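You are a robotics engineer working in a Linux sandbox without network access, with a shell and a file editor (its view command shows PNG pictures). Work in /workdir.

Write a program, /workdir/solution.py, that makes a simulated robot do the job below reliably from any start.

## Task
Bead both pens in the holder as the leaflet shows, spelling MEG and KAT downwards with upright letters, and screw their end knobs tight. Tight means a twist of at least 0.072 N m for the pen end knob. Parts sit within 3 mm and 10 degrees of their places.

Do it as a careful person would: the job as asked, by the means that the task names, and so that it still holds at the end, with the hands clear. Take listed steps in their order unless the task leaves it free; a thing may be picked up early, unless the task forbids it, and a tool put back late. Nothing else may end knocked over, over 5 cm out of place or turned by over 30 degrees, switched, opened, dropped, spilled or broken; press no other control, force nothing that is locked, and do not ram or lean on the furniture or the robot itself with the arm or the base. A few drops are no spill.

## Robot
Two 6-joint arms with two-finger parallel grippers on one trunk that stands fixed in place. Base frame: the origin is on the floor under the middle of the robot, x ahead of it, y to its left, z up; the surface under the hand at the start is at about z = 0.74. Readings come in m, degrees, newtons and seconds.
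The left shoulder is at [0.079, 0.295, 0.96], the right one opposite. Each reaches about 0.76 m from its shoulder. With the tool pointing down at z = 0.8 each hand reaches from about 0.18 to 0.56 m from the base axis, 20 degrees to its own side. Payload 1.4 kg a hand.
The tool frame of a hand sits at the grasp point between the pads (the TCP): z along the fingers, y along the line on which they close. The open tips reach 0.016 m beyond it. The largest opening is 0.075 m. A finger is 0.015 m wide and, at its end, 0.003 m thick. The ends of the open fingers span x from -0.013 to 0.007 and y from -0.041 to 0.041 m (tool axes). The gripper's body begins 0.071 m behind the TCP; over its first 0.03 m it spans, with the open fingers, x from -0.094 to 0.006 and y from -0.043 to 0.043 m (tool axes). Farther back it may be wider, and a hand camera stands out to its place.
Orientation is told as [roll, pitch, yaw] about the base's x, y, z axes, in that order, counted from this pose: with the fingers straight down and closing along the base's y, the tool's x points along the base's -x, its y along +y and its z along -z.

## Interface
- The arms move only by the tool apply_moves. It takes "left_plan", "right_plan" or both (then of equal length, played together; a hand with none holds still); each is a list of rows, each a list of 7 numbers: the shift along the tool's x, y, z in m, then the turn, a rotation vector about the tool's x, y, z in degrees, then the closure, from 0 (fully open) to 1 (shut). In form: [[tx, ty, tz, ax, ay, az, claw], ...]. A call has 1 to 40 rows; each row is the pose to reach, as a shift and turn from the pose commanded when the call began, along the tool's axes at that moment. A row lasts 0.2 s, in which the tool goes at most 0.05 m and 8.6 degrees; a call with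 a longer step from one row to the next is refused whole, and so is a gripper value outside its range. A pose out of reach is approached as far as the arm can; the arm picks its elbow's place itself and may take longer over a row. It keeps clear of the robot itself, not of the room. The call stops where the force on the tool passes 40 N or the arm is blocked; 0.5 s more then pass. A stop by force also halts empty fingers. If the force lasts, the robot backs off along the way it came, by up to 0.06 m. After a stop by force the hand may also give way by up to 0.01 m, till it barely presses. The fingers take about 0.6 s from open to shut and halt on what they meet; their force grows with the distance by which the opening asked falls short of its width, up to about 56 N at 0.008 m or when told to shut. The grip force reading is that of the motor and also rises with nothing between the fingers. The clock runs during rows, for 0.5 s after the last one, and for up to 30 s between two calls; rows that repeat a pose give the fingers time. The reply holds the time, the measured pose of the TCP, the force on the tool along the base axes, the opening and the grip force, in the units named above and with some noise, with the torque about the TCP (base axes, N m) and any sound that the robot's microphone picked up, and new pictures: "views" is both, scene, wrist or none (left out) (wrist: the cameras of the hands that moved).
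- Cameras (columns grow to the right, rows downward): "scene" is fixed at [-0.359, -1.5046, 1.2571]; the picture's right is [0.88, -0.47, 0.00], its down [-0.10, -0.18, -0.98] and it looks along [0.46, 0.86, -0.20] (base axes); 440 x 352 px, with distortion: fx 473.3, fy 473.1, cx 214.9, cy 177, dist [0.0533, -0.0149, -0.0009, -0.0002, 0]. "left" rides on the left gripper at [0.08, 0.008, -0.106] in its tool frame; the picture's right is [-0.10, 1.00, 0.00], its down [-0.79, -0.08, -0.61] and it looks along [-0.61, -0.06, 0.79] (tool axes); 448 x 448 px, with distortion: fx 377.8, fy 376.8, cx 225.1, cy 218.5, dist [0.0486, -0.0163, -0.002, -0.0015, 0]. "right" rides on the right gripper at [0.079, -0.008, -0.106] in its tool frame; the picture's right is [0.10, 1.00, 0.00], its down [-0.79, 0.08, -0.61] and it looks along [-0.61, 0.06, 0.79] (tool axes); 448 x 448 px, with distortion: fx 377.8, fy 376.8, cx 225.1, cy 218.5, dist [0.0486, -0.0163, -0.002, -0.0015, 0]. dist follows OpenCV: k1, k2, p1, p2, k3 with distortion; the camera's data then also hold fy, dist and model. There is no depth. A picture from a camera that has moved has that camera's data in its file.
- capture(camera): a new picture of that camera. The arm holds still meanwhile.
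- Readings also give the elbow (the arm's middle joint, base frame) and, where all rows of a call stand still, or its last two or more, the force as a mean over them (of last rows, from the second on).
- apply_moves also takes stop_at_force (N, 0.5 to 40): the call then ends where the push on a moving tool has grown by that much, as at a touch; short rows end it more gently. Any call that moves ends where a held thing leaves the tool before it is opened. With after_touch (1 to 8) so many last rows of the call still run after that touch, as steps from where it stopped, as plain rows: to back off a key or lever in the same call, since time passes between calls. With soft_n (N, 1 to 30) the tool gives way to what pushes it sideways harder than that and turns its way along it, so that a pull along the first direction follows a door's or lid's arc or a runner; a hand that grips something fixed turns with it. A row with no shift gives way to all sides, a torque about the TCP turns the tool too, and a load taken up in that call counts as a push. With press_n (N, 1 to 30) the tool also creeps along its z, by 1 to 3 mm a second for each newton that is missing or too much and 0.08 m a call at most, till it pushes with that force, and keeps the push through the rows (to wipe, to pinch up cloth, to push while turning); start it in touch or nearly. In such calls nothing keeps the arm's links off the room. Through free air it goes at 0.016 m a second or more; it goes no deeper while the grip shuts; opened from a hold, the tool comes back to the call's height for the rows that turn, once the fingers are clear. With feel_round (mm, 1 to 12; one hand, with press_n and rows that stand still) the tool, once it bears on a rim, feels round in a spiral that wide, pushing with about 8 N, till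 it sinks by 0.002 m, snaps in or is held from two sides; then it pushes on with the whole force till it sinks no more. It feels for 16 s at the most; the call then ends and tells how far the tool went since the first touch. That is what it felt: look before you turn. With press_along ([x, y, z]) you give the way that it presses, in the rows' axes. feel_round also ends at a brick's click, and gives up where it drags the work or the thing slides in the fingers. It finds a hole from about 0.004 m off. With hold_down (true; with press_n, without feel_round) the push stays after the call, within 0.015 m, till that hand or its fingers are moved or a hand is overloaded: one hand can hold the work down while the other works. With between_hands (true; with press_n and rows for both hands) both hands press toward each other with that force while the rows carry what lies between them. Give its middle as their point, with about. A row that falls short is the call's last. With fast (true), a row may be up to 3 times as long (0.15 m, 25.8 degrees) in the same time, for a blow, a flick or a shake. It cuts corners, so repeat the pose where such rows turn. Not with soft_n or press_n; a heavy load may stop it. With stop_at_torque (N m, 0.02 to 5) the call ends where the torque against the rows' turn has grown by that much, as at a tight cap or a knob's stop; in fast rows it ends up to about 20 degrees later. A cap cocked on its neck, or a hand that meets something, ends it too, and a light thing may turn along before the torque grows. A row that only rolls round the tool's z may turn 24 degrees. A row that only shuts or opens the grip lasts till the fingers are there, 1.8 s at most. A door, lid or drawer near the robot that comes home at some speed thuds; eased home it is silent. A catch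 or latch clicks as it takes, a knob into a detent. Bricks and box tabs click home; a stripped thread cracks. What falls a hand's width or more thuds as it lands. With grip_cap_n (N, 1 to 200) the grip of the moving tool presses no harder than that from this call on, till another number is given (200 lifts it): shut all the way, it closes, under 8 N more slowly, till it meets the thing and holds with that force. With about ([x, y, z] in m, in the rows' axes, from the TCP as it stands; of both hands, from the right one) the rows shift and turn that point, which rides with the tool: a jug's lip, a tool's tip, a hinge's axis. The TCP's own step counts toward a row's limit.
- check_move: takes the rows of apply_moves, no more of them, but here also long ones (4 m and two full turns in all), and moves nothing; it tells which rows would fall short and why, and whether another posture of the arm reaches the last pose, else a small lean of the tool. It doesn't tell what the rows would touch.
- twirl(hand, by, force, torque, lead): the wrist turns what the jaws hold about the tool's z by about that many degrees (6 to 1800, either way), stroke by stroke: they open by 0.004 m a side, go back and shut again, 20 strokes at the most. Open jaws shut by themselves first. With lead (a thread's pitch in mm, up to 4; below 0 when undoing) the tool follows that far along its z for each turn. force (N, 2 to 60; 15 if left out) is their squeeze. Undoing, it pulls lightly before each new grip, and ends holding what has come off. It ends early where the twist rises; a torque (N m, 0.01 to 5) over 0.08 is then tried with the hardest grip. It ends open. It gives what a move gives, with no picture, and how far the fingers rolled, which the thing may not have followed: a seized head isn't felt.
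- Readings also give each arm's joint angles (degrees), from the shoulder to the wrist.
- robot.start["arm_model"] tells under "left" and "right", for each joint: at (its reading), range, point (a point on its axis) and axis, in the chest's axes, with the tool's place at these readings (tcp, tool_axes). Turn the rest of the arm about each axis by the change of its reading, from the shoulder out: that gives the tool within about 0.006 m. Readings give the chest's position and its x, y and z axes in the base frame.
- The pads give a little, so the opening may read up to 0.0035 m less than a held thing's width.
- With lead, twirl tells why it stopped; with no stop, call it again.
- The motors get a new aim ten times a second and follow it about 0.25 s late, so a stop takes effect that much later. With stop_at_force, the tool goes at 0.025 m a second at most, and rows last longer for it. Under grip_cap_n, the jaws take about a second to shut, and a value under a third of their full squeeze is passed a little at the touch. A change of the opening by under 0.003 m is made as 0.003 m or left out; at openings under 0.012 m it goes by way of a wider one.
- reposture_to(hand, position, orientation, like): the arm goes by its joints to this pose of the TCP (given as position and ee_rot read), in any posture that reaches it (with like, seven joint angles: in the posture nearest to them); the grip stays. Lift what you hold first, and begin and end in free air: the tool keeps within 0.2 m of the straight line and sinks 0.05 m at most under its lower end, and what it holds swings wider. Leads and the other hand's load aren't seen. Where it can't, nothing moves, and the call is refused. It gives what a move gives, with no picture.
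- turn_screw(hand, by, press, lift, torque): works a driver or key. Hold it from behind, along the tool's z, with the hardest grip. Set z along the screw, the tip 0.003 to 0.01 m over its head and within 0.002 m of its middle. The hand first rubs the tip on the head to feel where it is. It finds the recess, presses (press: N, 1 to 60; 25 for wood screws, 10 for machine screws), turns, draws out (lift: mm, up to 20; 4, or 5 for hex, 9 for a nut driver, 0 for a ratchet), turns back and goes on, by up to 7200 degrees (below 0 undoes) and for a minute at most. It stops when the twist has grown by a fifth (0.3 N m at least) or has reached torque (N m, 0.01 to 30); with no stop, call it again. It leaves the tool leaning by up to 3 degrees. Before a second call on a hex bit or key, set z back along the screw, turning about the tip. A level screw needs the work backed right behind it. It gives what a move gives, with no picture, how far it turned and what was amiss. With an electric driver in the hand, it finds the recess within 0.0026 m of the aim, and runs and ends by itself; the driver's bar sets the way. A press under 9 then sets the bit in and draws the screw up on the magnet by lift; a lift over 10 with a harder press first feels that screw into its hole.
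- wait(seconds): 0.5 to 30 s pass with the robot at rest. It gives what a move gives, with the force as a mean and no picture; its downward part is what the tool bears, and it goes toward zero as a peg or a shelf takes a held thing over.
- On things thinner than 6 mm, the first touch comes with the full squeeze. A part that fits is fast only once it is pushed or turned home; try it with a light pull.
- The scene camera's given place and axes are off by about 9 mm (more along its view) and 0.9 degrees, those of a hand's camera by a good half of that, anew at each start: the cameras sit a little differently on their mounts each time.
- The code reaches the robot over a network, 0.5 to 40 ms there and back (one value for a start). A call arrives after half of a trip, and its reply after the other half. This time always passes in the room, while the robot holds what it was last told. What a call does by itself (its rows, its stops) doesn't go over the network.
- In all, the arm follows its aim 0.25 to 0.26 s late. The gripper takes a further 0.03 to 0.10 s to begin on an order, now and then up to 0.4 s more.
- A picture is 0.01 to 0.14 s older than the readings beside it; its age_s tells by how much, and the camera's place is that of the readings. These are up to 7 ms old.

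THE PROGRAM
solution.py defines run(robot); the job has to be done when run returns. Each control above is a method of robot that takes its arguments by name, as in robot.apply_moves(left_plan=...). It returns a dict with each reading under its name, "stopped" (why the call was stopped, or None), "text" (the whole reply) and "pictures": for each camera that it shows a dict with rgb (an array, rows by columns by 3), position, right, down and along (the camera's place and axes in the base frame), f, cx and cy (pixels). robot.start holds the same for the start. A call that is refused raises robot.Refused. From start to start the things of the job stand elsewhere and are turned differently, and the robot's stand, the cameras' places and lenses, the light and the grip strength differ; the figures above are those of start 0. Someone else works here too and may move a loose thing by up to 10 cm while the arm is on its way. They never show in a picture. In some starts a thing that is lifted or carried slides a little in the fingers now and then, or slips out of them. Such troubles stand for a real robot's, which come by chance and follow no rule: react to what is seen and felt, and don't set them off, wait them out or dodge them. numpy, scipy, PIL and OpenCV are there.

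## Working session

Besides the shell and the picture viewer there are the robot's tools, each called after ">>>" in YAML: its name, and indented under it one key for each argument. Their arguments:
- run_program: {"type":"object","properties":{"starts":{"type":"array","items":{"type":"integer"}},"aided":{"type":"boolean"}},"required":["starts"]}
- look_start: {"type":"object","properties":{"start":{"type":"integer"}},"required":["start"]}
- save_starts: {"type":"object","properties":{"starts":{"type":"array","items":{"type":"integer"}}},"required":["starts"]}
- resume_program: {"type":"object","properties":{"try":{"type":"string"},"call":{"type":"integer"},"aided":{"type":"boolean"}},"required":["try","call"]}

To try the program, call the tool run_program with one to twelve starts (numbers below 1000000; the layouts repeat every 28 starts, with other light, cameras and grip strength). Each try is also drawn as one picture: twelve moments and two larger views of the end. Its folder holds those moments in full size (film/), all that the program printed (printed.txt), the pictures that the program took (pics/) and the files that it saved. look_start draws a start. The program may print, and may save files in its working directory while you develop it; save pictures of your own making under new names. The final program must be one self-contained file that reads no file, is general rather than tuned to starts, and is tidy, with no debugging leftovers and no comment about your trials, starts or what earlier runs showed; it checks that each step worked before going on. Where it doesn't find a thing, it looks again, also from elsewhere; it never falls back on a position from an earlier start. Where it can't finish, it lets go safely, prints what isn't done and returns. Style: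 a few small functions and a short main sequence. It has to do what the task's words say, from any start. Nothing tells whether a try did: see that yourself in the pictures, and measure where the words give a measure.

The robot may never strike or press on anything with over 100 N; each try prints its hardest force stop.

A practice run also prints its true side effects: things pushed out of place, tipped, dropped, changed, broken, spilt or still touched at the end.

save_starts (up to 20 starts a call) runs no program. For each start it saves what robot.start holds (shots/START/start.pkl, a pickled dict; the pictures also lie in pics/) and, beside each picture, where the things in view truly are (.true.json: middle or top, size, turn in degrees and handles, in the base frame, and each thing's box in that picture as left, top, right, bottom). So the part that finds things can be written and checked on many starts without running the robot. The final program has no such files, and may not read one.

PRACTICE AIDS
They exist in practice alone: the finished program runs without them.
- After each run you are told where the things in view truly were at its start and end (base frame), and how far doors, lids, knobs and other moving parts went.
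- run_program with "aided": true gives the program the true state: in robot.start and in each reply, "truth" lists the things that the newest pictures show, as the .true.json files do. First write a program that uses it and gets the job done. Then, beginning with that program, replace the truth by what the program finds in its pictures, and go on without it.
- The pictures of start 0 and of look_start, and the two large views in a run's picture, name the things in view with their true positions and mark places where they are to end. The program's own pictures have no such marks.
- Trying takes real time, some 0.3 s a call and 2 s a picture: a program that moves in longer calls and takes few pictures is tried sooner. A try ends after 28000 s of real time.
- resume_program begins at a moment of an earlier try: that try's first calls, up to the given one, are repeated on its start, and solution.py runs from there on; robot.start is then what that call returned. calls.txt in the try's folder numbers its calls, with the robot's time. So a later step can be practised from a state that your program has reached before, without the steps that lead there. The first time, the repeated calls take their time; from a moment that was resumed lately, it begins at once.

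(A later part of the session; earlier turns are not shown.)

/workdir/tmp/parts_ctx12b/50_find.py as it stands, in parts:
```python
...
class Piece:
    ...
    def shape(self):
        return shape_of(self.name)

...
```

>>> run_program:
  starts: [197,201,203,205,207,208,209,211,216,218]

```text
start 197: the program ran to its end; ended at 1912 s after 1131 calls; force stops 0; side effects: none; picture: runs/036_start197/film.png
truly, at the start (base frame, m): pink pen middle [0.527, 0.211, 0.823], turned -92.0 degrees; white round bead middle [0.559, -0.065, 0.755], turned 59.0 degrees; green letter bead middle [0.645, -0.15, 0.747], turned -4.0 degrees; yellow letter bead middle [0.505, -0.159, 0.755], turned 164.0 degrees; red letter bead middle [0.565, 0.095, 0.747], turned 101.0 degrees; white round bead middle [0.537, -0.255, 0.747], turned -73.0 degrees; teal pen middle [0.458, 0.216, 0.823], turned -92.0 degrees; black round bead middle [0.602, 0.16, 0.747], turned -121.0 degrees; blue letter bead middle [0.384, -0.142, 0.747], turned 98.0 degrees; purple letter bead middle [0.613, 0.066, 0.747], turned -39.0 degrees; orange letter bead middle [0.36, -0.238, 0.747], turned -76.0 degrees; black round bead middle [0.629, -0.002, 0.747], turned -19.0 degrees; pen end knob middle [0.462, -0.075, 0.756], turned 13.0 degrees; pen end knob middle [0.466, -0.255, 0.747], turned 14.0 degrees; brown leather cuff middle [0.53, -0.412, 0.759], turned 0.0 degrees; beige leather cuff middle [0.53, -0.37, 0.759], turned 0.0 degrees
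truly, at the end (base frame, m): pink pen middle [0.505, 0.089, 0.823], turned -91.0 degrees; white round bead middle [0.505, 0.089, 0.831], turned 3.0 degrees; green letter bead middle [0.505, 0.088, 0.845], turned -90.0 degrees; yellow letter bead middle [0.505, 0.088, 0.859], turned 90.0 degrees; red letter bead middle [0.505, 0.088, 0.873], turned 178.0 degrees; white round bead middle [0.505, 0.088, 0.887], turned -98.0 degrees; teal pen middle [0.504, 0.01, 0.823], turned -148.0 degrees; black round bead middle [0.504, 0.01, 0.887], turned -139.0 degrees; blue letter bead middle [0.504, 0.01, 0.845], turned 91.0 degrees; purple letter bead middle [0.504, 0.01, 0.859], turned 0.0 degrees; orange letter bead middle [0.504, 0.01, 0.873], turned -91.0 degrees; black round bead middle [0.505, 0.01, 0.831], turned -52.0 degrees; pen end knob middle [0.505, 0.087, 0.901], turned 3.0 degrees; pen end knob middle [0.503, 0.009, 0.901], turned 45.0 degrees; pen rack middle [0.493, 0.211, 0.76], turned -93.0 degrees; black leather cuff middle [0.53, -0.328, 0.759], turned 0.0 degrees
The knob on the pink pen held 0.13 N m after 26 strokes.
The knob on the teal pen held 0.13 N m after 26 strokes.

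start 201: the program ran to its end; ended at 2042 s after 1290 calls; force stops 0; side effects: none; picture: runs/036_start201/film.png
truly, at the start (base frame, m): pink pen middle [0.444, 0.227, 0.823], turned -78.0 degrees; white round bead middle [0.253, -0.013, 0.747], turned -62.0 degrees; green letter bead middle [0.603, -0.206, 0.747], turned 6.0 degrees; yellow letter bead middle [0.62, -0.139, 0.747], turned -166.0 degrees; red letter bead middle [0.436, 0.045, 0.747], turned 74.0 degrees; white round bead middle [0.586, -0.282, 0.747], turned -84.0 degrees; teal pen middle [0.376, 0.215, 0.823], turned -78.0 degrees; black round bead middle [0.435, 0.135, 0.747], turned 33.0 degrees; blue letter bead middle [0.615, -0.242, 0.747], turned -107.0 degrees; purple letter bead middle [0.341, 0.135, 0.747], turned -133.0 degrees; orange letter bead middle [0.31, -0.227, 0.747], turned 154.0 degrees; black round bead middle [0.612, -0.004, 0.747], turned -15.0 degrees; pen end knob middle [0.421, -0.103, 0.756], turned 95.0 degrees; pen end knob middle [0.43, -0.217, 0.756], turned 95.0 degrees; pen rack middle [0.41, 0.219, 0.76], turned -78.0 degrees; brown leather cuff middle [0.53, -0.412, 0.759], turned 0.0 degrees
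truly, at the end (base frame, m): pink pen middle [0.505, 0.09, 0.823], turned -88.0 degrees; white round bead middle [0.505, 0.09, 0.831], turned 4.0 degrees; green letter bead middle [0.505, 0.091, 0.845], turned 1.0 degrees; yellow letter bead middle [0.505, 0.091, 0.859], turned 179.0 degrees; red letter bead middle [0.505, 0.091, 0.873], turned 88.0 degrees; white round bead middle [0.505, 0.091, 0.887], turned -113.0 degrees; teal pen middle [0.504, 0.011, 0.823], turned -150.0 degrees; black round bead middle [0.503, 0.011, 0.831], turned 46.0 degrees; blue letter bead middle [0.503, 0.011, 0.845], turned -90.0 degrees; purple letter bead middle [0.503, 0.011, 0.859], turned 178.0 degrees; orange letter bead middle [0.503, 0.012, 0.873], turned 88.0 degrees; black round bead middle [0.503, 0.012, 0.887], turned -93.0 degrees; pen end knob middle [0.505, 0.091, 0.901], turned 93.0 degrees; pen end knob middle [0.502, 0.012, 0.901], turned 29.0 degrees; pen rack middle [0.41, 0.219, 0.76], turned -78.0 degrees; teal round bead middle [0.462, -0.138, 0.755], turned 94.0 degrees
The knob on the pink pen held 0.14 N m after 29 strokes.
The knob on the teal pen held 0.16 N m after 26 strokes.

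start 203: the program ran to its end; ended at 2100 s after 1276 calls; force stops 0; side effects: none; picture: runs/036_start203/film.png
truly, at the start (base frame, m): pink pen middle [0.648, 0.222, 0.823], turned -86.0 degrees; white round bead middle [0.428, 0.108, 0.747], turned -93.0 degrees; green letter bead middle [0.331, -0.155, 0.747], turned 115.0 degrees; yellow letter bead middle [0.655, -0.152, 0.747], turned -106.0 degrees; red letter bead middle [0.525, 0.279, 0.747], turned 130.0 degrees; white round bead middle [0.594, -0.183, 0.747], turned -109.0 degrees; teal pen middle [0.578, 0.219, 0.823], turned -86.0 degrees; black round bead middle [0.588, 0.082, 0.747], turned -114.0 degrees; blue letter bead middle [0.44, -0.149, 0.747], turned -123.0 degrees; purple letter bead middle [0.348, 0.14, 0.747], turned -129.0 degrees; orange letter bead middle [0.52, -0.053, 0.755], turned -45.0 degrees; pen end knob middle [0.463, 0.023, 0.756], turned 91.0 degrees; brown leather cuff middle [0.53, -0.312, 0.759], turned 0.0 degrees; beige leather cuff middle [0.53, -0.27, 0.759], turned 0.0 degrees; pen rack middle [0.613, 0.219, 0.76], turned -86.0 degrees; cuff rest middle [0.53, -0.27, 0.748], turned -90.0 degrees
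truly, at the end (base frame, m): pink pen middle [0.505, 0.189, 0.823], turned -30.0 degrees; white round bead middle [0.504, 0.189, 0.831], turned -72.0 degrees; green letter bead middle [0.504, 0.189, 0.845], turned -179.0 degrees; yellow letter bead middle [0.504, 0.189, 0.859], turned 89.0 degrees; red letter bead middle [0.504, 0.189, 0.873], turned 179.0 degrees; white round bead middle [0.504, 0.188, 0.887], turned -73.0 degrees; teal pen middle [0.505, 0.11, 0.823], turned -86.0 degrees; black round bead middle [0.505, 0.11, 0.831], turned -147.0 degrees; blue letter bead middle [0.505, 0.11, 0.845], turned -90.0 degrees; purple letter bead middle [0.505, 0.11, 0.859], turned -92.0 degrees; orange letter bead middle [0.505, 0.11, 0.873], turned -3.0 degrees; black round bead middle [0.505, 0.11, 0.887], turned -122.0 degrees; pen end knob middle [0.504, 0.188, 0.901], turned 74.0 degrees; pen end knob middle [0.505, 0.109, 0.901], turned 96.0 degrees; brown leather cuff middle [0.53, -0.312, 0.759], turned 0.0 degrees
The knob on the pink pen held 0.13 N m after 29 strokes.
The knob on the teal pen held 0.12 N m after 26 strokes.

start 205: the program ran to its end; ended at 2286 s after 1185 calls; force stops 0; side effects: none; picture: runs/036_start205/film.png
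truly, at the start (base frame, m): white round bead middle [0.372, 0.18, 0.747], turned 119.0 degrees; green letter bead middle [0.498, 0.071, 0.747], turned 116.0 degrees; yellow letter bead middle [0.605, 0.173, 0.747], turned -159.0 degrees; red letter bead middle [0.599, 0.288, 0.747], turned 150.0 degrees; white round bead middle [0.64, 0.267, 0.747], turned -142.0 degrees; black round bead middle [0.508, 0.251, 0.755], turned 37.0 degrees; blue letter bead middle [0.324, 0.199, 0.747], turned 9.0 degrees; purple letter bead middle [0.551, 0.397, 0.747], turned -135.0 degrees; orange letter bead middle [0.448, 0.126, 0.747], turned -27.0 degrees; black round bead middle [0.446, 0.346, 0.747], turned -62.0 degrees; pen end knob middle [0.425, 0.216, 0.756], turned 135.0 degrees; pen end knob middle [0.482, 0.139, 0.756], turned -104.0 degrees; teal round bead middle [0.479, 0.216, 0.755], turned 135.0 degrees; pen rack middle [0.255, 0.546, 0.76], turned -24.0 degrees; bead peg board middle [0.506, 0.216, 0.746], turned -45.0 degrees; pink letter bead middle [0.559, 0.243, 0.755], turned -45.0 degrees
truly, at the end (base frame, m): pink pen middle [0.329, 0.385, 0.823], turned -45.0 degrees; white round bead middle [0.329, 0.385, 0.887], turned 177.0 degrees; green letter bead middle [0.329, 0.385, 0.845], turned -134.0 degrees; yellow letter bead middle [0.329, 0.385, 0.859], turned -45.0 degrees; red letter bead middle [0.329, 0.385, 0.873], turned -135.0 degrees; white round bead middle [0.329, 0.385, 0.831], turned -94.0 degrees; teal pen middle [0.385, 0.328, 0.823], turned 17.0 degrees; black round bead middle [0.385, 0.328, 0.887], turned 70.0 degrees; blue letter bead middle [0.385, 0.329, 0.845], turned 45.0 degrees; purple letter bead middle [0.385, 0.328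, 0.859], turned -135.0 degrees; orange letter bead middle [0.385, 0.328, 0.873], turned 45.0 degrees; black round bead middle [0.385, 0.329, 0.831], turned 65.0 degrees; pen end knob middle [0.384, 0.328, 0.901], turned 178.0 degrees; pen end knob middle [0.329, 0.385, 0.901], turned -101.0 degrees; pen rack middle [0.255, 0.546, 0.76], turned -24.0 degrees; teal round bead middle [0.478, 0.216, 0.755], turned 135.0 degrees
The knob on the pink pen held 0.13 N m after 26 strokes.
Trying again, as the hand was stopped while turning.
The knob on the teal pen held 0.10 N m after 26 strokes.

start 207: the program ran to its end; ended at 2072 s after 1197 calls; force stops 0; side effects: none; picture: runs/036_start207/film.png
truly, at the start (base frame, m): pink pen middle [0.567, 0.341, 0.823], turned -97.0 degrees; white round bead middle [0.404, 0.156, 0.747], turned 26.0 degrees; green letter bead middle [0.412, -0.068, 0.747], turned -100.0 degrees; yellow letter bead middle [0.499, -0.164, 0.747], turned 107.0 degrees; red letter bead middle [0.468, 0.086, 0.747], turned 4.0 degrees; black round bead middle [0.676, 0.026, 0.747], turned -32.0 degrees; blue letter bead middle [0.443, -0.03, 0.747], turned 58.0 degrees; purple letter bead middle [0.665, 0.239, 0.747], turned 87.0 degrees; orange letter bead middle [0.614, -0.161, 0.747], turned -63.0 degrees; black round bead middle [0.63, -0.004, 0.755], turned 99.0 degrees; pen end knob middle [0.492, 0.045, 0.748], turned 13.0 degrees; pen end knob middle [0.503, -0.112, 0.756], turned 90.0 degrees; pen rack middle [0.532, 0.345, 0.76], turned -97.0 degrees; brown leather cuff middle [0.58, -0.312, 0.759], turned 0.0 degrees; beige leather cuff middle [0.58, -0.27, 0.759], turned 0.0 degrees; cuff rest middle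 [0.58, -0.27, 0.748], turned -90.0 degrees
truly, at the end (base frame, m): pink pen middle [0.555, 0.19, 0.823], turned -95.0 degrees; white round bead middle [0.555, 0.19, 0.831], turned 41.0 degrees; green letter bead middle [0.555, 0.19, 0.845], turned -90.0 degrees; yellow letter bead middle [0.555, 0.19, 0.859], turned -178.0 degrees; red letter bead middle [0.555, 0.19, 0.873], turned -2.0 degrees; white round bead middle [0.555, 0.19, 0.887], turned 72.0 degrees; teal pen middle [0.554, 0.11, 0.823], turned -89.0 degrees; black round bead middle [0.553, 0.111, 0.887], turned -53.0 degrees; blue letter bead middle [0.553, 0.11, 0.845], turned 91.0 degrees; purple letter bead middle [0.553, 0.11, 0.859], turned 91.0 degrees; orange letter bead middle [0.553, 0.111, 0.873], turned -8.0 degrees; black round bead middle [0.554, 0.11, 0.831], turned 112.0 degrees; pen end knob middle [0.555, 0.19, 0.901], turned 27.0 degrees; pen end knob middle [0.553, 0.11, 0.901], turned 80.0 degrees; pen rack middle [0.532, 0.345, 0.76], turned -97.0 degrees
The knob on the pink pen held 0.14 N m after 26 strokes.
The knob on the teal pen held 0.13 N m after 26 strokes.

start 208: the program ran to its end; ended at 1856 s after 1048 calls; force stops 0; side effects: none; picture: runs/036_start208/film.png
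truly, at the start (base frame, m): pink pen middle [0.649, 0.188, 0.823], turned -81.0 degrees; white round bead middle [0.421, -0.01, 0.747], turned -68.0 degrees; green letter bead middle [0.35, -0.149, 0.747], turned 104.0 degrees; yellow letter bead middle [0.496, -0.265, 0.747], turned 132.0 degrees; red letter bead middle [0.603, 0.035, 0.747], turned -54.0 degrees; white round bead middle [0.335, -0.19, 0.747], turned 46.0 degrees; teal pen middle [0.58, 0.18, 0.823], turned -81.0 degrees; black round bead middle [0.321, -0.053, 0.747], turned 44.0 degrees; blue letter bead middle [0.572, -0.264, 0.747], turned 75.0 degrees; purple letter bead middle [0.62, 0.081, 0.747], turned -48.0 degrees; orange letter bead middle [0.423, -0.127, 0.747], turned -150.0 degrees; black round bead middle [0.449, 0.064, 0.747], turned 6.0 degrees; pen end knob middle [0.37, 0.043, 0.748], turned -132.0 degrees; pen end knob middle [0.495, -0.158, 0.756], turned -87.0 degrees; teal round bead middle [0.524, -0.121, 0.755], turned 91.0 degrees; bead peg board middle [0.543, -0.139, 0.746], turned -89.0 degrees
truly, at the end (base frame, m): pink pen middle [0.506, 0.089, 0.823], turned -91.0 degrees; white round bead middle [0.506, 0.088, 0.831], turned -24.0 degrees; green letter bead middle [0.506, 0.089, 0.845], turned -179.0 degrees; yellow letter bead middle [0.506, 0.088, 0.859], turned 91.0 degrees; red letter bead middle [0.506, 0.088, 0.873], turned 1.0 degrees; white round bead middle [0.506, 0.088, 0.887], turned 109.0 degrees; teal pen middle [0.505, 0.009, 0.823], turned -90.0 degrees; black round bead middle [0.505, 0.007, 0.887], turned -6.0 degrees; blue letter bead middle [0.505, 0.008, 0.845], turned 90.0 degrees; purple letter bead middle [0.505, 0.008, 0.859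], turned -1.0 degrees; orange letter bead middle [0.505, 0.007, 0.873], turned 179.0 degrees; black round bead middle [0.505, 0.008, 0.831], turned 8.0 degrees; pen end knob middle [0.506, 0.088, 0.901], turned -142.0 degrees; pen end knob middle [0.505, 0.007, 0.901], turned -161.0 degrees
The knob on the pink pen held 0.17 N m after 26 strokes.
The knob on the teal pen held 0.15 N m after 26 strokes.

start 209: the program ran to its end; ended at 2135 s after 1212 calls; force stops 0; side effects: none; picture: runs/036_start209/film.png
truly, at the start (base frame, m): pink pen middle [0.498, 0.257, 0.823], turned -73.0 degrees; white round bead middle [0.434, 0.067, 0.747], turned -178.0 degrees; green letter bead middle [0.547, -0.255, 0.747], turned -53.0 degrees; yellow letter bead middle [0.272, -0.181, 0.747], turned 26.0 degrees; red letter bead middle [0.43, 0.141, 0.747], turned -19.0 degrees; white round bead middle [0.362, -0.212, 0.747], turned -145.0 degrees; teal pen middle [0.431, 0.24, 0.823], turned -73.0 degrees; black round bead middle [0.409, -0.069, 0.747], turned -21.0 degrees; blue letter bead middle [0.661, -0.139, 0.747], turned -177.0 degrees; purple letter bead middle [0.333, -0.033, 0.747], turned -75.0 degrees; orange letter bead middle [0.487, -0.218, 0.755], turned 167.0 degrees; black round bead middle [0.617, 0.141, 0.747], turned -36.0 degrees; pen end knob middle [0.34, -0.111, 0.748], turned 119.0 degrees; pen end knob middle [0.459, -0.206, 0.756], turned 90.0 degrees; teal round bead middle [0.496, -0.13, 0.755], turned 90.0 degrees; pen rack middle [0.465, 0.247, 0.76], turned -73.0 degrees
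truly, at the end (base frame, m): pink pen middle [0.505, 0.09, 0.823], turned -92.0 degrees; white round bead middle [0.505, 0.09, 0.831], turned -171.0 degrees; green letter bead middle [0.505, 0.09, 0.845], turned 1.0 degrees; yellow letter bead middle [0.505, 0.09, 0.859], turned 90.0 degrees; red letter bead middle [0.505, 0.09, 0.873], turned 0.0 degrees; white round bead middle [0.505, 0.09, 0.887], turned 179.0 degrees; teal pen middle [0.506, 0.009, 0.823], turned -31.0 degrees; black round bead middle [0.507, 0.008, 0.887], turned -14.0 degrees; blue letter bead middle [0.506, 0.009, 0.845], turned 180.0 degrees; purple letter bead middle [0.506, 0.008, 0.859], turned -1.0 degrees; orange letter bead middle [0.506, 0.008, 0.873], turned -179.0 degrees; black round bead middle [0.506, 0.009, 0.831], turned -24.0 degrees; pen end knob middle [0.505, 0.09, 0.901], turned 135.0 degrees; pen end knob middle [0.506, 0.008, 0.901], turned 32.0 degrees; pen rack middle [0.465, 0.247, 0.76], turned -73.0 degrees; black leather cuff middle [0.53, -0.328, 0.759], turned 0.0 degrees
The knob on the pink pen held 0.13 N m after 26 strokes.
The knob on the teal pen held 0.13 N m after 26 strokes.
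Turning the letters on the teal pen back, as they are 17.7 mm across.

start 211: the program ran to its end; ended at 1969 s after 1190 calls; force stops 0; side effects: none; picture: runs/036_start211/film.png
truly, at the start (base frame, m): pink pen middle [0.477, 0.316, 0.823], turned -63.0 degrees; white round bead middle [0.587, 0.121, 0.747], turned 63.0 degrees; green letter bead middle [0.42, -0.16, 0.747], turned 98.0 degrees; yellow letter bead middle [0.386, -0.082, 0.747], turned 12.0 degrees; red letter bead middle [0.593, 0.274, 0.747], turned -73.0 degrees; white round bead middle [0.635, -0.02, 0.747], turned -143.0 degrees; teal pen middle [0.414, 0.287, 0.823], turned -63.0 degrees; black round bead middle [0.445, 0.133, 0.747], turned 69.0 degrees; blue letter bead middle [0.648, -0.096, 0.747], turned -112.0 degrees; purple letter bead middle [0.407, 0.098, 0.747], turned -171.0 degrees; orange letter bead middle [0.529, -0.112, 0.755], turned -90.0 degrees; black round bead middle [0.628, 0.09, 0.747], turned -34.0 degrees; pen end knob middle [0.577, 0.181, 0.748], turned 63.0 degrees; pen end knob middle [0.517, -0.174, 0.748], turned 18.0 degrees; pen rack middle [0.446, 0.3, 0.76], turned -63.0 degrees; brown leather cuff middle [0.53, -0.312, 0.759], turned 0.0 degrees
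truly, at the end (base frame, m): pink pen middle [0.505, 0.19, 0.823], turned -91.0 degrees; white round bead middle [0.505, 0.191, 0.831], turned 136.0 degrees; green letter bead middle [0.505, 0.191, 0.845], turned -179.0 degrees; yellow letter bead middle [0.505, 0.191, 0.859], turned 90.0 degrees; red letter bead middle [0.505, 0.191, 0.873], turned -91.0 degrees; white round bead middle [0.505, 0.191, 0.887], turned -126.0 degrees; black round bead middle [0.504, 0.109, 0.831], turned 63.0 degrees; blue letter bead middle [0.504, 0.109, 0.845], turned -89.0 degrees; purple letter bead middle [0.504, 0.108, 0.859], turned -180.0 degrees; orange letter bead middle [0.504, 0.108, 0.873], turned -93.0 degrees; black round bead middle [0.504, 0.108, 0.887], turned -70.0 degrees; pen end knob middle [0.505, 0.191, 0.901], turned 99.0 degrees; pen end knob middle [0.504, 0.108, 0.901], turned -20.0 degrees; pen rack middle [0.446, 0.3, 0.76], turned -63.0 degrees; brown leather cuff middle [0.53, -0.312, 0.759], turned 0.0 degrees; beige leather cuff middle [0.53, -0.27, 0.759], turned 0.0 degrees
The knob on the pink pen held 0.15 N m after 26 strokes.
The knob on the teal pen held 0.15 N m after 26 strokes.

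start 216: the program ran to its end; ended at 3036 s after 1792 calls; force stops 15, the hardest at 46 N; side effects: none; picture: runs/036_start216/film.png
truly, at the start (base frame, m): pink pen middle [0.457, 0.182, 0.823], turned -92.0 degrees; white round bead middle [0.61, -0.024, 0.747], turned 100.0 degrees; green letter bead middle [0.555, -0.273, 0.755], turned -94.0 degrees; yellow letter bead middle [0.519, -0.301, 0.747], turned -136.0 degrees; red letter bead middle [0.426, -0.104, 0.747], turned -11.0 degrees; white round bead middle [0.662, -0.301, 0.747], turned 169.0 degrees; teal pen middle [0.388, 0.187, 0.823], turned -92.0 degrees; black round bead middle [0.622, -0.066, 0.747], turned -150.0 degrees; blue letter bead middle [0.339, -0.12, 0.747], turned 112.0 degrees; purple letter bead middle [0.393, -0.063, 0.747], turned -80.0 degrees; orange letter bead middle [0.616, -0.305, 0.747], turned 70.0 degrees; black round bead middle [0.428, -0.015, 0.747], turned -79.0 degrees; pen end knob middle [0.453, -0.148, 0.756], turned 90.0 degrees; pen end knob middle [0.453, -0.262, 0.756], turned 90.0 degrees; pen rack middle [0.422, 0.183, 0.76], turned -92.0 degrees; brown leather cuff middle [0.53, -0.462, 0.759], turned 0.0 degrees
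truly, at the end (base frame, m): pink pen middle [0.503, 0.04, 0.823], turned -150.0 degrees; white round bead middle [0.503, 0.04, 0.831], turned 57.0 degrees; green letter bead middle [0.502, 0.04, 0.845], turned -84.0 degrees; yellow letter bead middle [0.502, 0.04, 0.859], turned -174.0 degrees; red letter bead middle [0.502, 0.04, 0.873], turned -84.0 degrees; white round bead middle [0.501, 0.04, 0.887], turned 168.0 degrees; teal pen middle [0.506, -0.04, 0.823], turned -90.0 degrees; black round bead middle [0.507, -0.039, 0.831], turned -171.0 degrees; blue letter bead middle [0.507, -0.04, 0.845], turned -169.0 degrees; purple letter bead middle [0.507, -0.04, 0.859], turned -83.0 degrees; orange letter bead middle [0.507, -0.04, 0.873], turned 97.0 degrees; pen end knob middle [0.453, -0.147, 0.756], turned 91.0 degrees; pen end knob middle [0.454, -0.261, 0.756], turned 91.0 degrees; pen rack middle [0.421, 0.183, 0.76], turned -92.0 degrees; teal round bead middle [0.491, -0.185, 0.755], turned 90.0 degrees
Trying again, as the left arm was held up on its way.
Trying again, as the blue piece does not go onto the teal pen.
Trying again, as the blue piece does not go onto the teal pen.
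Trying again, as the blue piece does not go onto the teal pen.
Trying again, as the blue piece does not go onto the teal pen.
Trying again, as the blue piece does not go onto the teal pen.
Trying again, as no black piece was found within reach.
Trying again, as no black piece was found within reach.
Trying again, as no black piece was found within reach.
Trying again, as no black piece was found within reach.
Trying again, as no black piece was found within reach.
Trying again, as no black piece was found within reach.
Stopping, as a step failed again and again. Not done: the black bead onto the teal pen; a knob tight onto the pink pen; a knob tight onto the teal pen; the letters on the pink pen square; the letters on the teal pen square.

start 218: the program ran to its end; ended at 2034 s after 1219 calls; force stops 0; side effects: none; picture: runs/036_start218/film.png
truly, at the start (base frame, m): pink pen middle [0.476, 0.201, 0.823], turned -122.0 degrees; white round bead middle [0.606, -0.022, 0.747], turned 51.0 degrees; green letter bead middle [0.644, -0.198, 0.747], turned -84.0 degrees; yellow letter bead middle [0.465, -0.171, 0.755], turned 53.0 degrees; red letter bead middle [0.573, 0.019, 0.747], turned 89.0 degrees; white round bead middle [0.365, -0.179, 0.747], turned 34.0 degrees; teal pen middle [0.419, 0.239, 0.823], turned -122.0 degrees; black round bead middle [0.446, -0.022, 0.747], turned -144.0 degrees; blue letter bead middle [0.492, -0.212, 0.755], turned 20.0 degrees; purple letter bead middle [0.589, 0.192, 0.747], turned -96.0 degrees; orange letter bead middle [0.559, -0.23, 0.755], turned 14.0 degrees; black round bead middle [0.395, -0.071, 0.747], turned 161.0 degrees; pen end knob middle [0.477, -0.081, 0.756], turned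 -124.0 degrees; pen end knob middle [0.453, -0.212, 0.756], turned 90.0 degrees; pen rack middle [0.446, 0.219, 0.76], turned -122.0 degrees; brown leather cuff middle [0.53, -0.412, 0.759], turned 0.0 degrees
truly, at the end (base frame, m): pink pen middle [0.505, 0.09, 0.823], turned -91.0 degrees; white round bead middle [0.505, 0.09, 0.831], turned -9.0 degrees; green letter bead middle [0.505, 0.09, 0.845], turned 91.0 degrees; yellow letter bead middle [0.505, 0.09, 0.859], turned 89.0 degrees; red letter bead middle [0.505, 0.09, 0.873], turned 177.0 degrees; white round bead middle [0.505, 0.09, 0.887], turned 6.0 degrees; teal pen middle [0.505, 0.009, 0.823], turned -91.0 degrees; black round bead middle [0.505, 0.009, 0.831], turned -159.0 degrees; blue letter bead middle [0.505, 0.009, 0.845], turned 0.0 degrees; purple letter bead middle [0.505, 0.008, 0.859], turned -90.0 degrees; orange letter bead middle [0.506, 0.008, 0.873], turned -1.0 degrees; black round bead middle [0.505, 0.008, 0.887], turned -151.0 degrees; pen end knob middle [0.505, 0.09, 0.901], turned 157.0 degrees; pen end knob middle [0.506, 0.007, 0.901], turned 33.0 degrees; pen rack middle [0.447, 0.221, 0.76], turned -124.0 degrees; black leather cuff middle [0.53, -0.328, 0.759], turned 0.0 degrees
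Trying again, as the green piece does not go onto the pink pen.
The knob on the pink pen held 0.10 N m after 26 strokes.
The knob on the teal pen held 0.15 N m after 26 strokes.
```

```bash
cd /workdir; cat tools/t133.py; for d in runs/036_*; do echo $d $(ls $d/pics/*.png | wc -l) $(ls $d/pics/*.png | tail -7 | xargs -n1 basename | tr '\n' ' ') $(tail -1 $d/printed.txt | cut -c1-40); done; ls runs/036_start216 runs/036_start216/film
```

```text
import sys,glob,cv2,numpy as np
rows=[]
for a in sys.argv[1:]:
    run,lo,hi,step=(a.split(':')+['1'])[:4]
    fs=sorted(glob.glob(f'/workdir/runs/035_start{run}/pics/*.png'),key=lambda f:int(f.split('/')[-1].split('_')[0]))[int(lo):int(hi) or None:int(step)]
    ims=[]
    for f in fs:
        im=cv2.imread(f)[::-1,::-1][200:448,150:300].copy();cv2.putText(im,run+':'+f.split('/')[-1][:-6],(2,12),0,.4,(0,0,255),1);ims.append(im)
    ims+=[np.zeros_like(ims[0])]*(12-len(ims));rows.append(np.hstack(ims[:12]))
cv2.imwrite('/workdir/tmp/a.png',np.vstack(rows))
runs/036_start197 253 968_left.png 969_right.png 971_left.png 972_right.png 978_left.png 980_left.png 982_left.png The knob on the teal pen held 0.13 N m a
runs/036_start201 273 836_left.png 837_right.png 839_left.png 840_right.png 847_left.png 849_left.png 851_left.png The knob on the teal pen held 0.16 N m a
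runs/036_start203 277 751_left.png 752_right.png 754_left.png 755_right.png 762_left.png 764_left.png 766_left.png The knob on the teal pen held 0.12 N m a
runs/036_start205 306 984_left.png 985_right.png 987_left.png 988_right.png 995_left.png 997_left.png 999_left.png The knob on the teal pen held 0.10 N m a
runs/036_start207 271 817_left.png 818_right.png 822_left.png 823_right.png 829_left.png 831_left.png 834_left.png The knob on the teal pen held 0.13 N m a
runs/036_start208 251 899_right.png 900_left.png 903_right.png 904_left.png 910_left.png 912_left.png 914_left.png The knob on the teal pen held 0.15 N m a
runs/036_start209 301 810_left.png 812_left.png 814_left.png 987_right.png 989_right.png 991_right.png 993_right.png Turning the letters on the teal pen back
runs/036_start211 267 822_left.png 823_right.png 825_left.png 826_right.png 832_left.png 834_left.png 836_left.png The knob on the teal pen held 0.15 N m a
runs/036_start216 636 985_right.png 988_left.png 989_right.png 993_left.png 994_right.png 997_left.png 998_right.png Stopping, as a step failed again and aga
runs/036_start218 295 829_right.png 830_left.png 835_right.png 836_left.png 842_left.png 844_left.png 846_left.png The knob on the teal pen held 0.15 N m a
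runs/036_start216:
calls.txt
film
film.png
pics
printed.txt
solution.py

runs/036_start216/film:
00_0s.png
01_48s.png
02_159s.png
03_263s.png
04_412s.png
05_795s.png
06_978s.png
07_1347s.png
08_1664s.png
09_2050s.png
10_2799s.png
11_3036s.png
```

View /workdir/runs/036_start216/film.png

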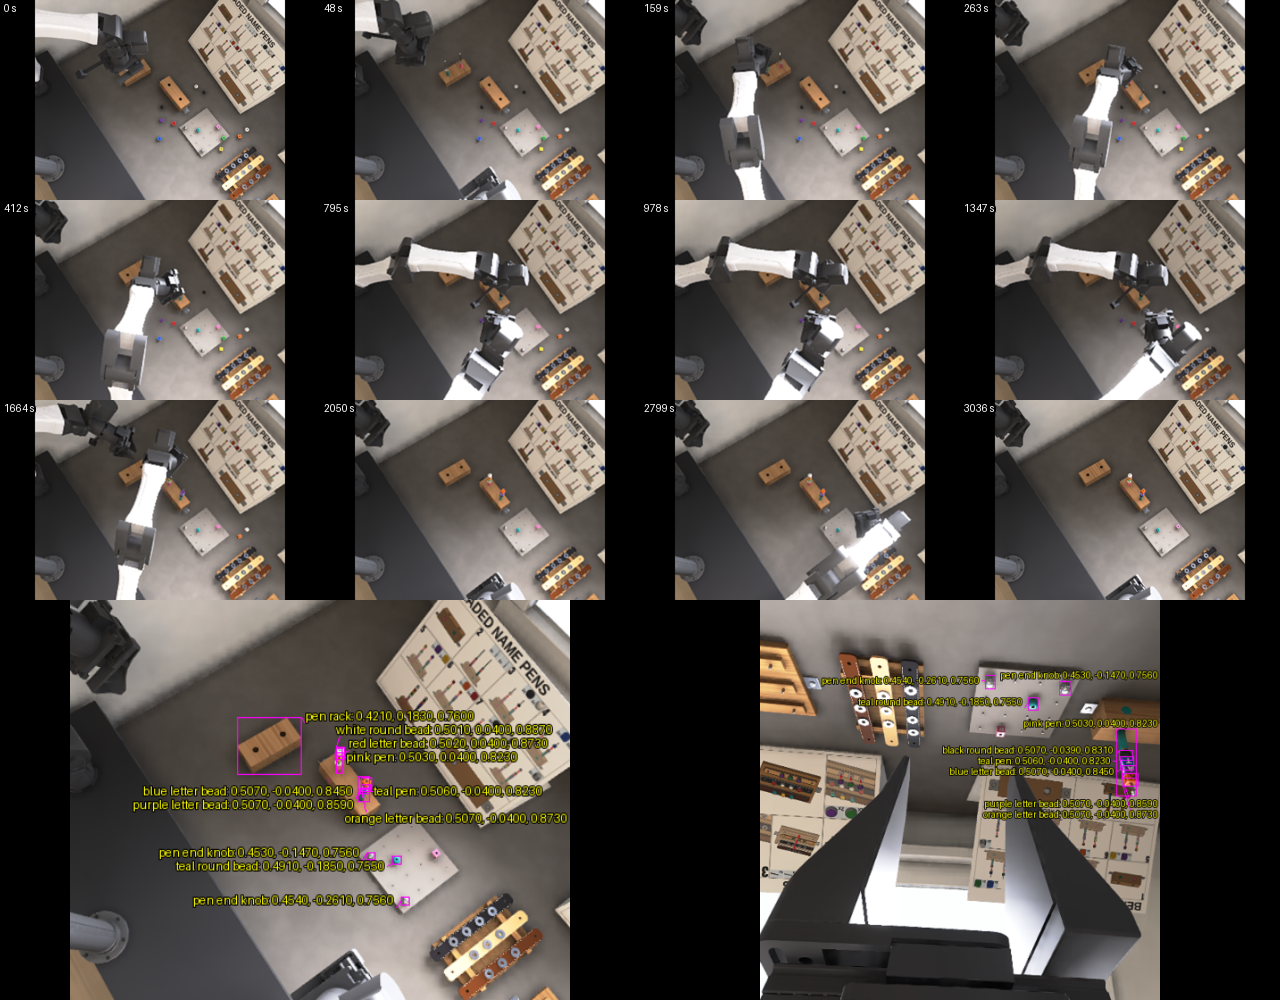

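```bash
cd /workdir; cat > tools/t135.py <<'EOF'
import sys,glob,cv2,numpy as np
def sheet(runs,out):
    rows=[]
    for run in runs:
        fs=sorted(glob.glob(f'/workdir/runs/036_start{run}/pics/*.png'),key=lambda f:int(f.split('/')[-1].split('_')[0]))[-6:]
        ims=[]
        for f in fs:
            im=cv2.resize(cv2.imread(f)[::-1,::-1][180:448,140:310],None,fx=1.35,fy=1.35,interpolation=cv2.INTER_CUBIC);cv2.putText(im,f'{run}:'+f.split('/')[-1][:-6],(2,12),0,.45,(0,0,255),1);ims.append(im)
        rows.append(np.hstack(ims))
    cv2.imwrite(out,np.vstack(rows))
sheet((197,201,203),'/workdir/tmp/a.png');sheet((205,207,208),'/workdir/tmp/b.png');sheet((209,211,218),'/workdir/tmp/c.png')
EOF
python tools/t135.py; cmp solution.py runs/036_start216/solution.py && echo same
```

```text
same
```

View /workdir/tmp/a.png

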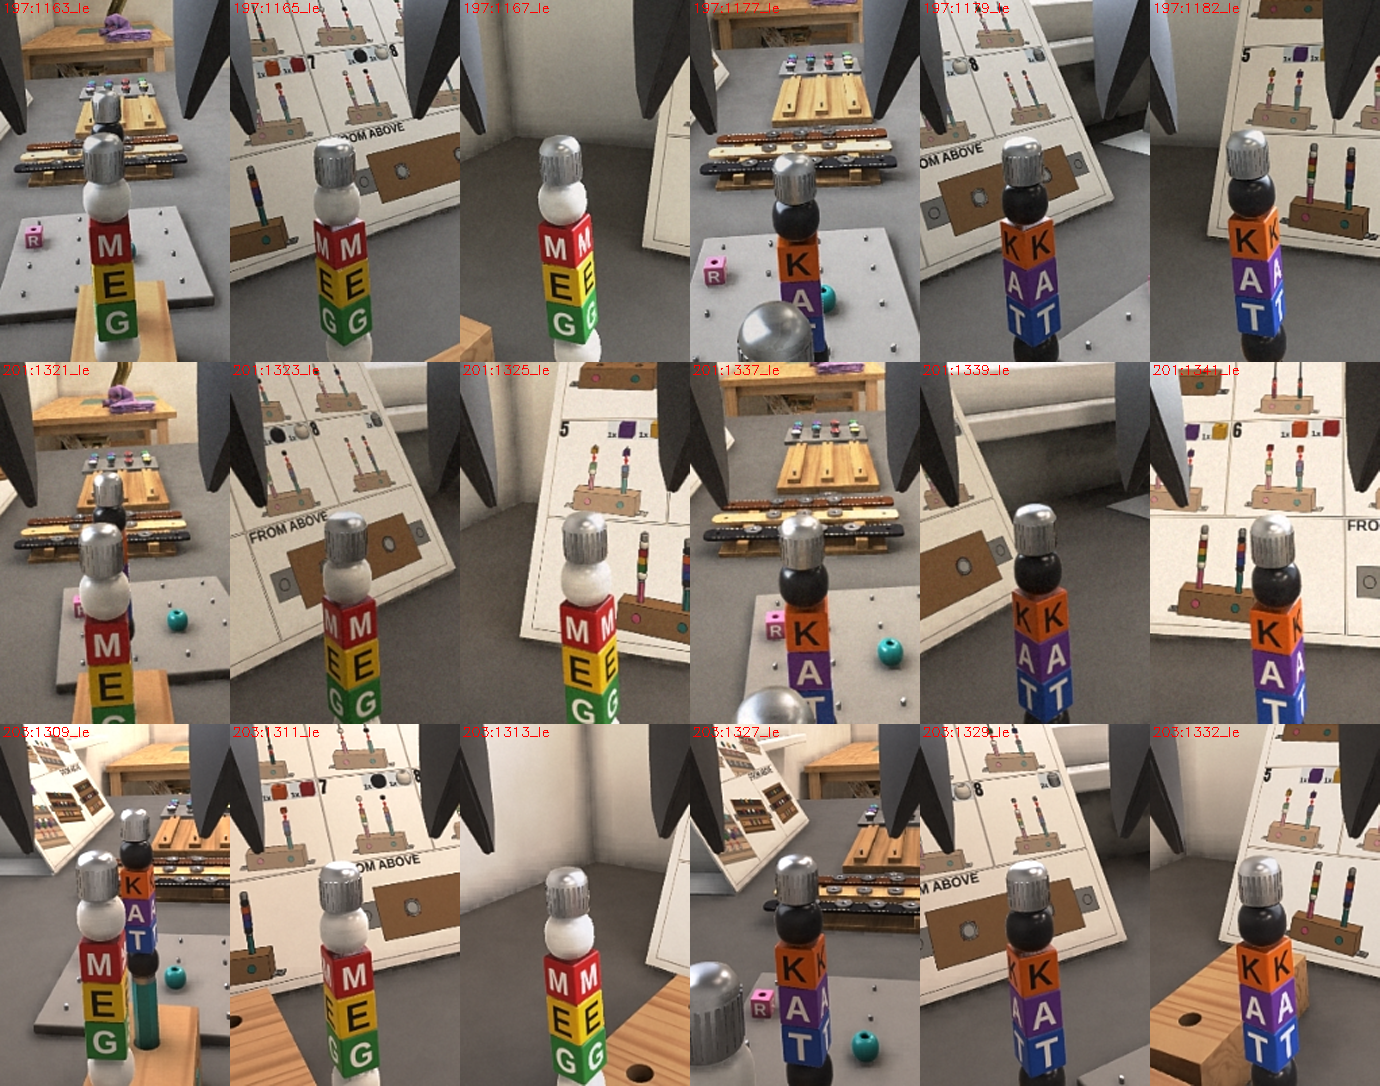

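View /workdir/tmp/b.png

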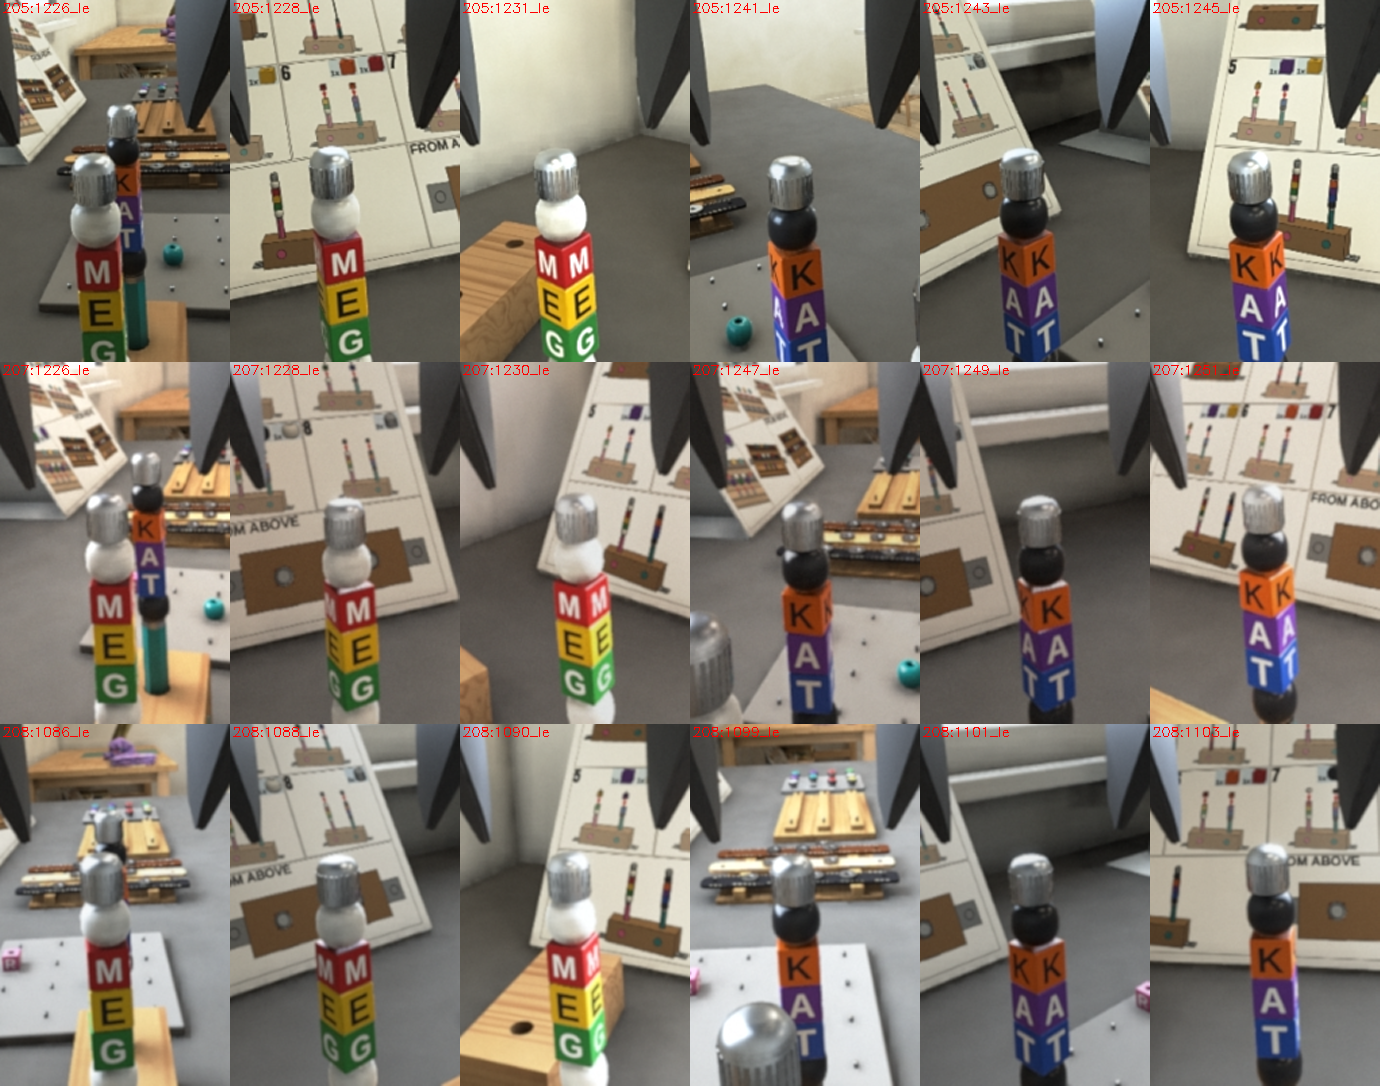

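View /workdir/tmp/c.png

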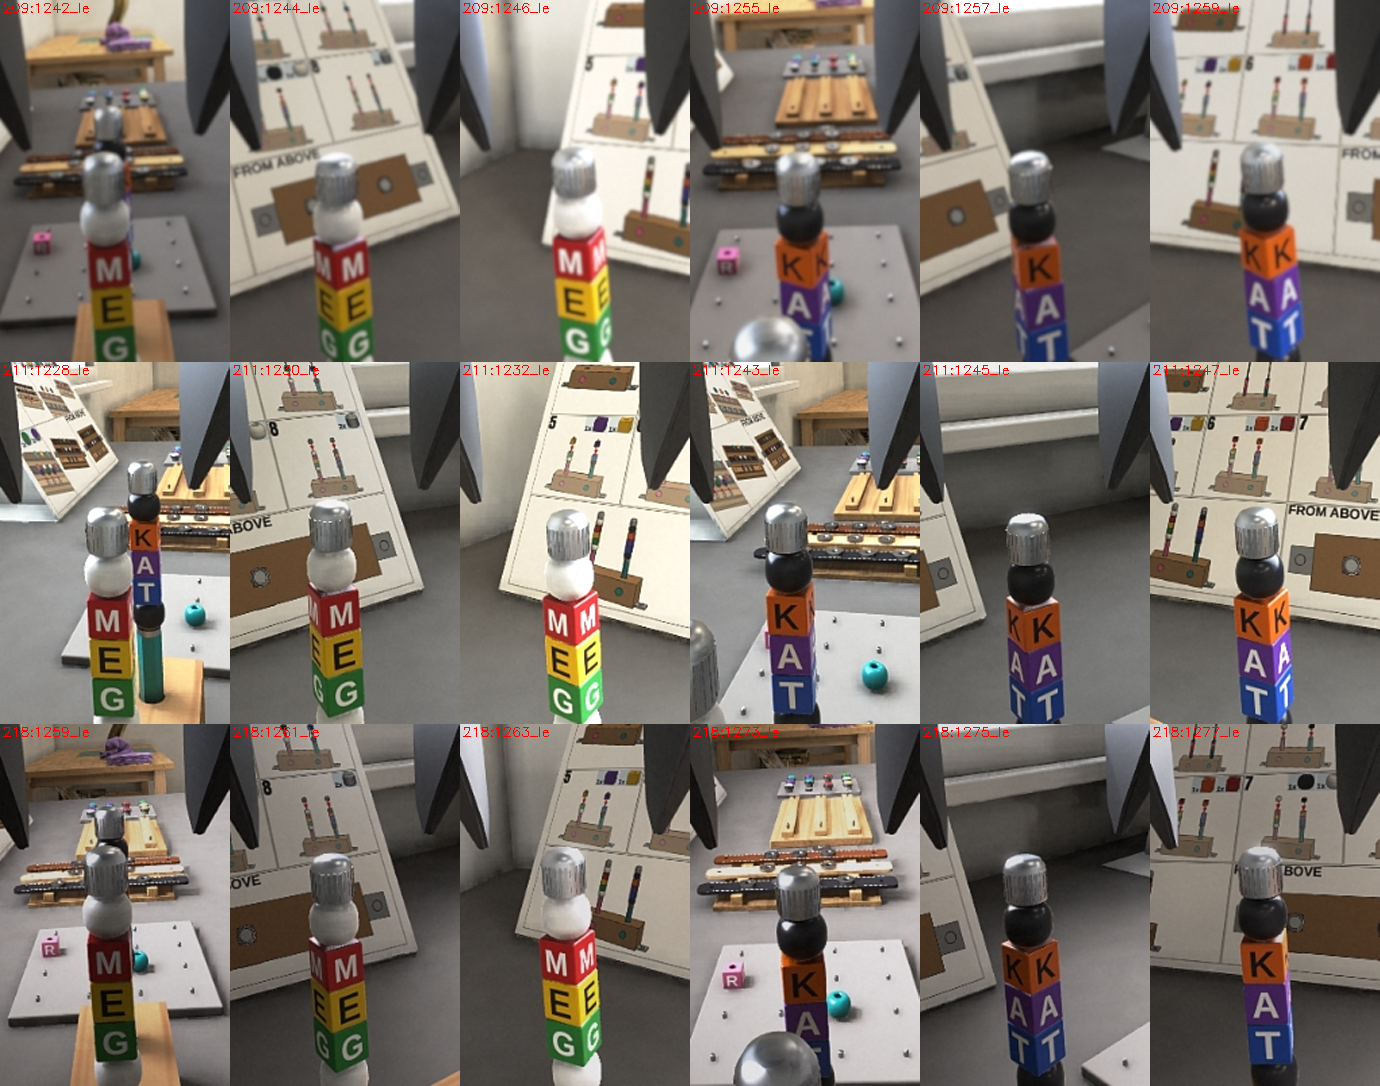

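```bash
cd /workdir; python -c "
import cv2,glob,numpy as np
fs=sorted(glob.glob('runs/036_start216/film/*.png'));ims=[]
for f in [fs[k] for k in (1,4,5,6,7,8,9,10,11)]:
    im=cv2.imread(f);h,w=im.shape[:2];im=cv2.resize(im[int(h*.1):int(h*.9),int(w*.25):int(w*.95)],(480,440),interpolation=cv2.INTER_CUBIC)
    im=np.uint8(255*(im/255.)**.7);cv2.putText(im,f.split('/')[-1],(4,16),0,.55,(0,0,255),1);ims.append(im)
cv2.imwrite('tmp/a.png',np.vstack([np.hstack(ims[k:k+3]) for k in (0,3,6)]));print(h,w)
"; grep -i -n "stop\|force\|thud" runs/036_start216/calls.txt | head -20
```

```text
400 640
```

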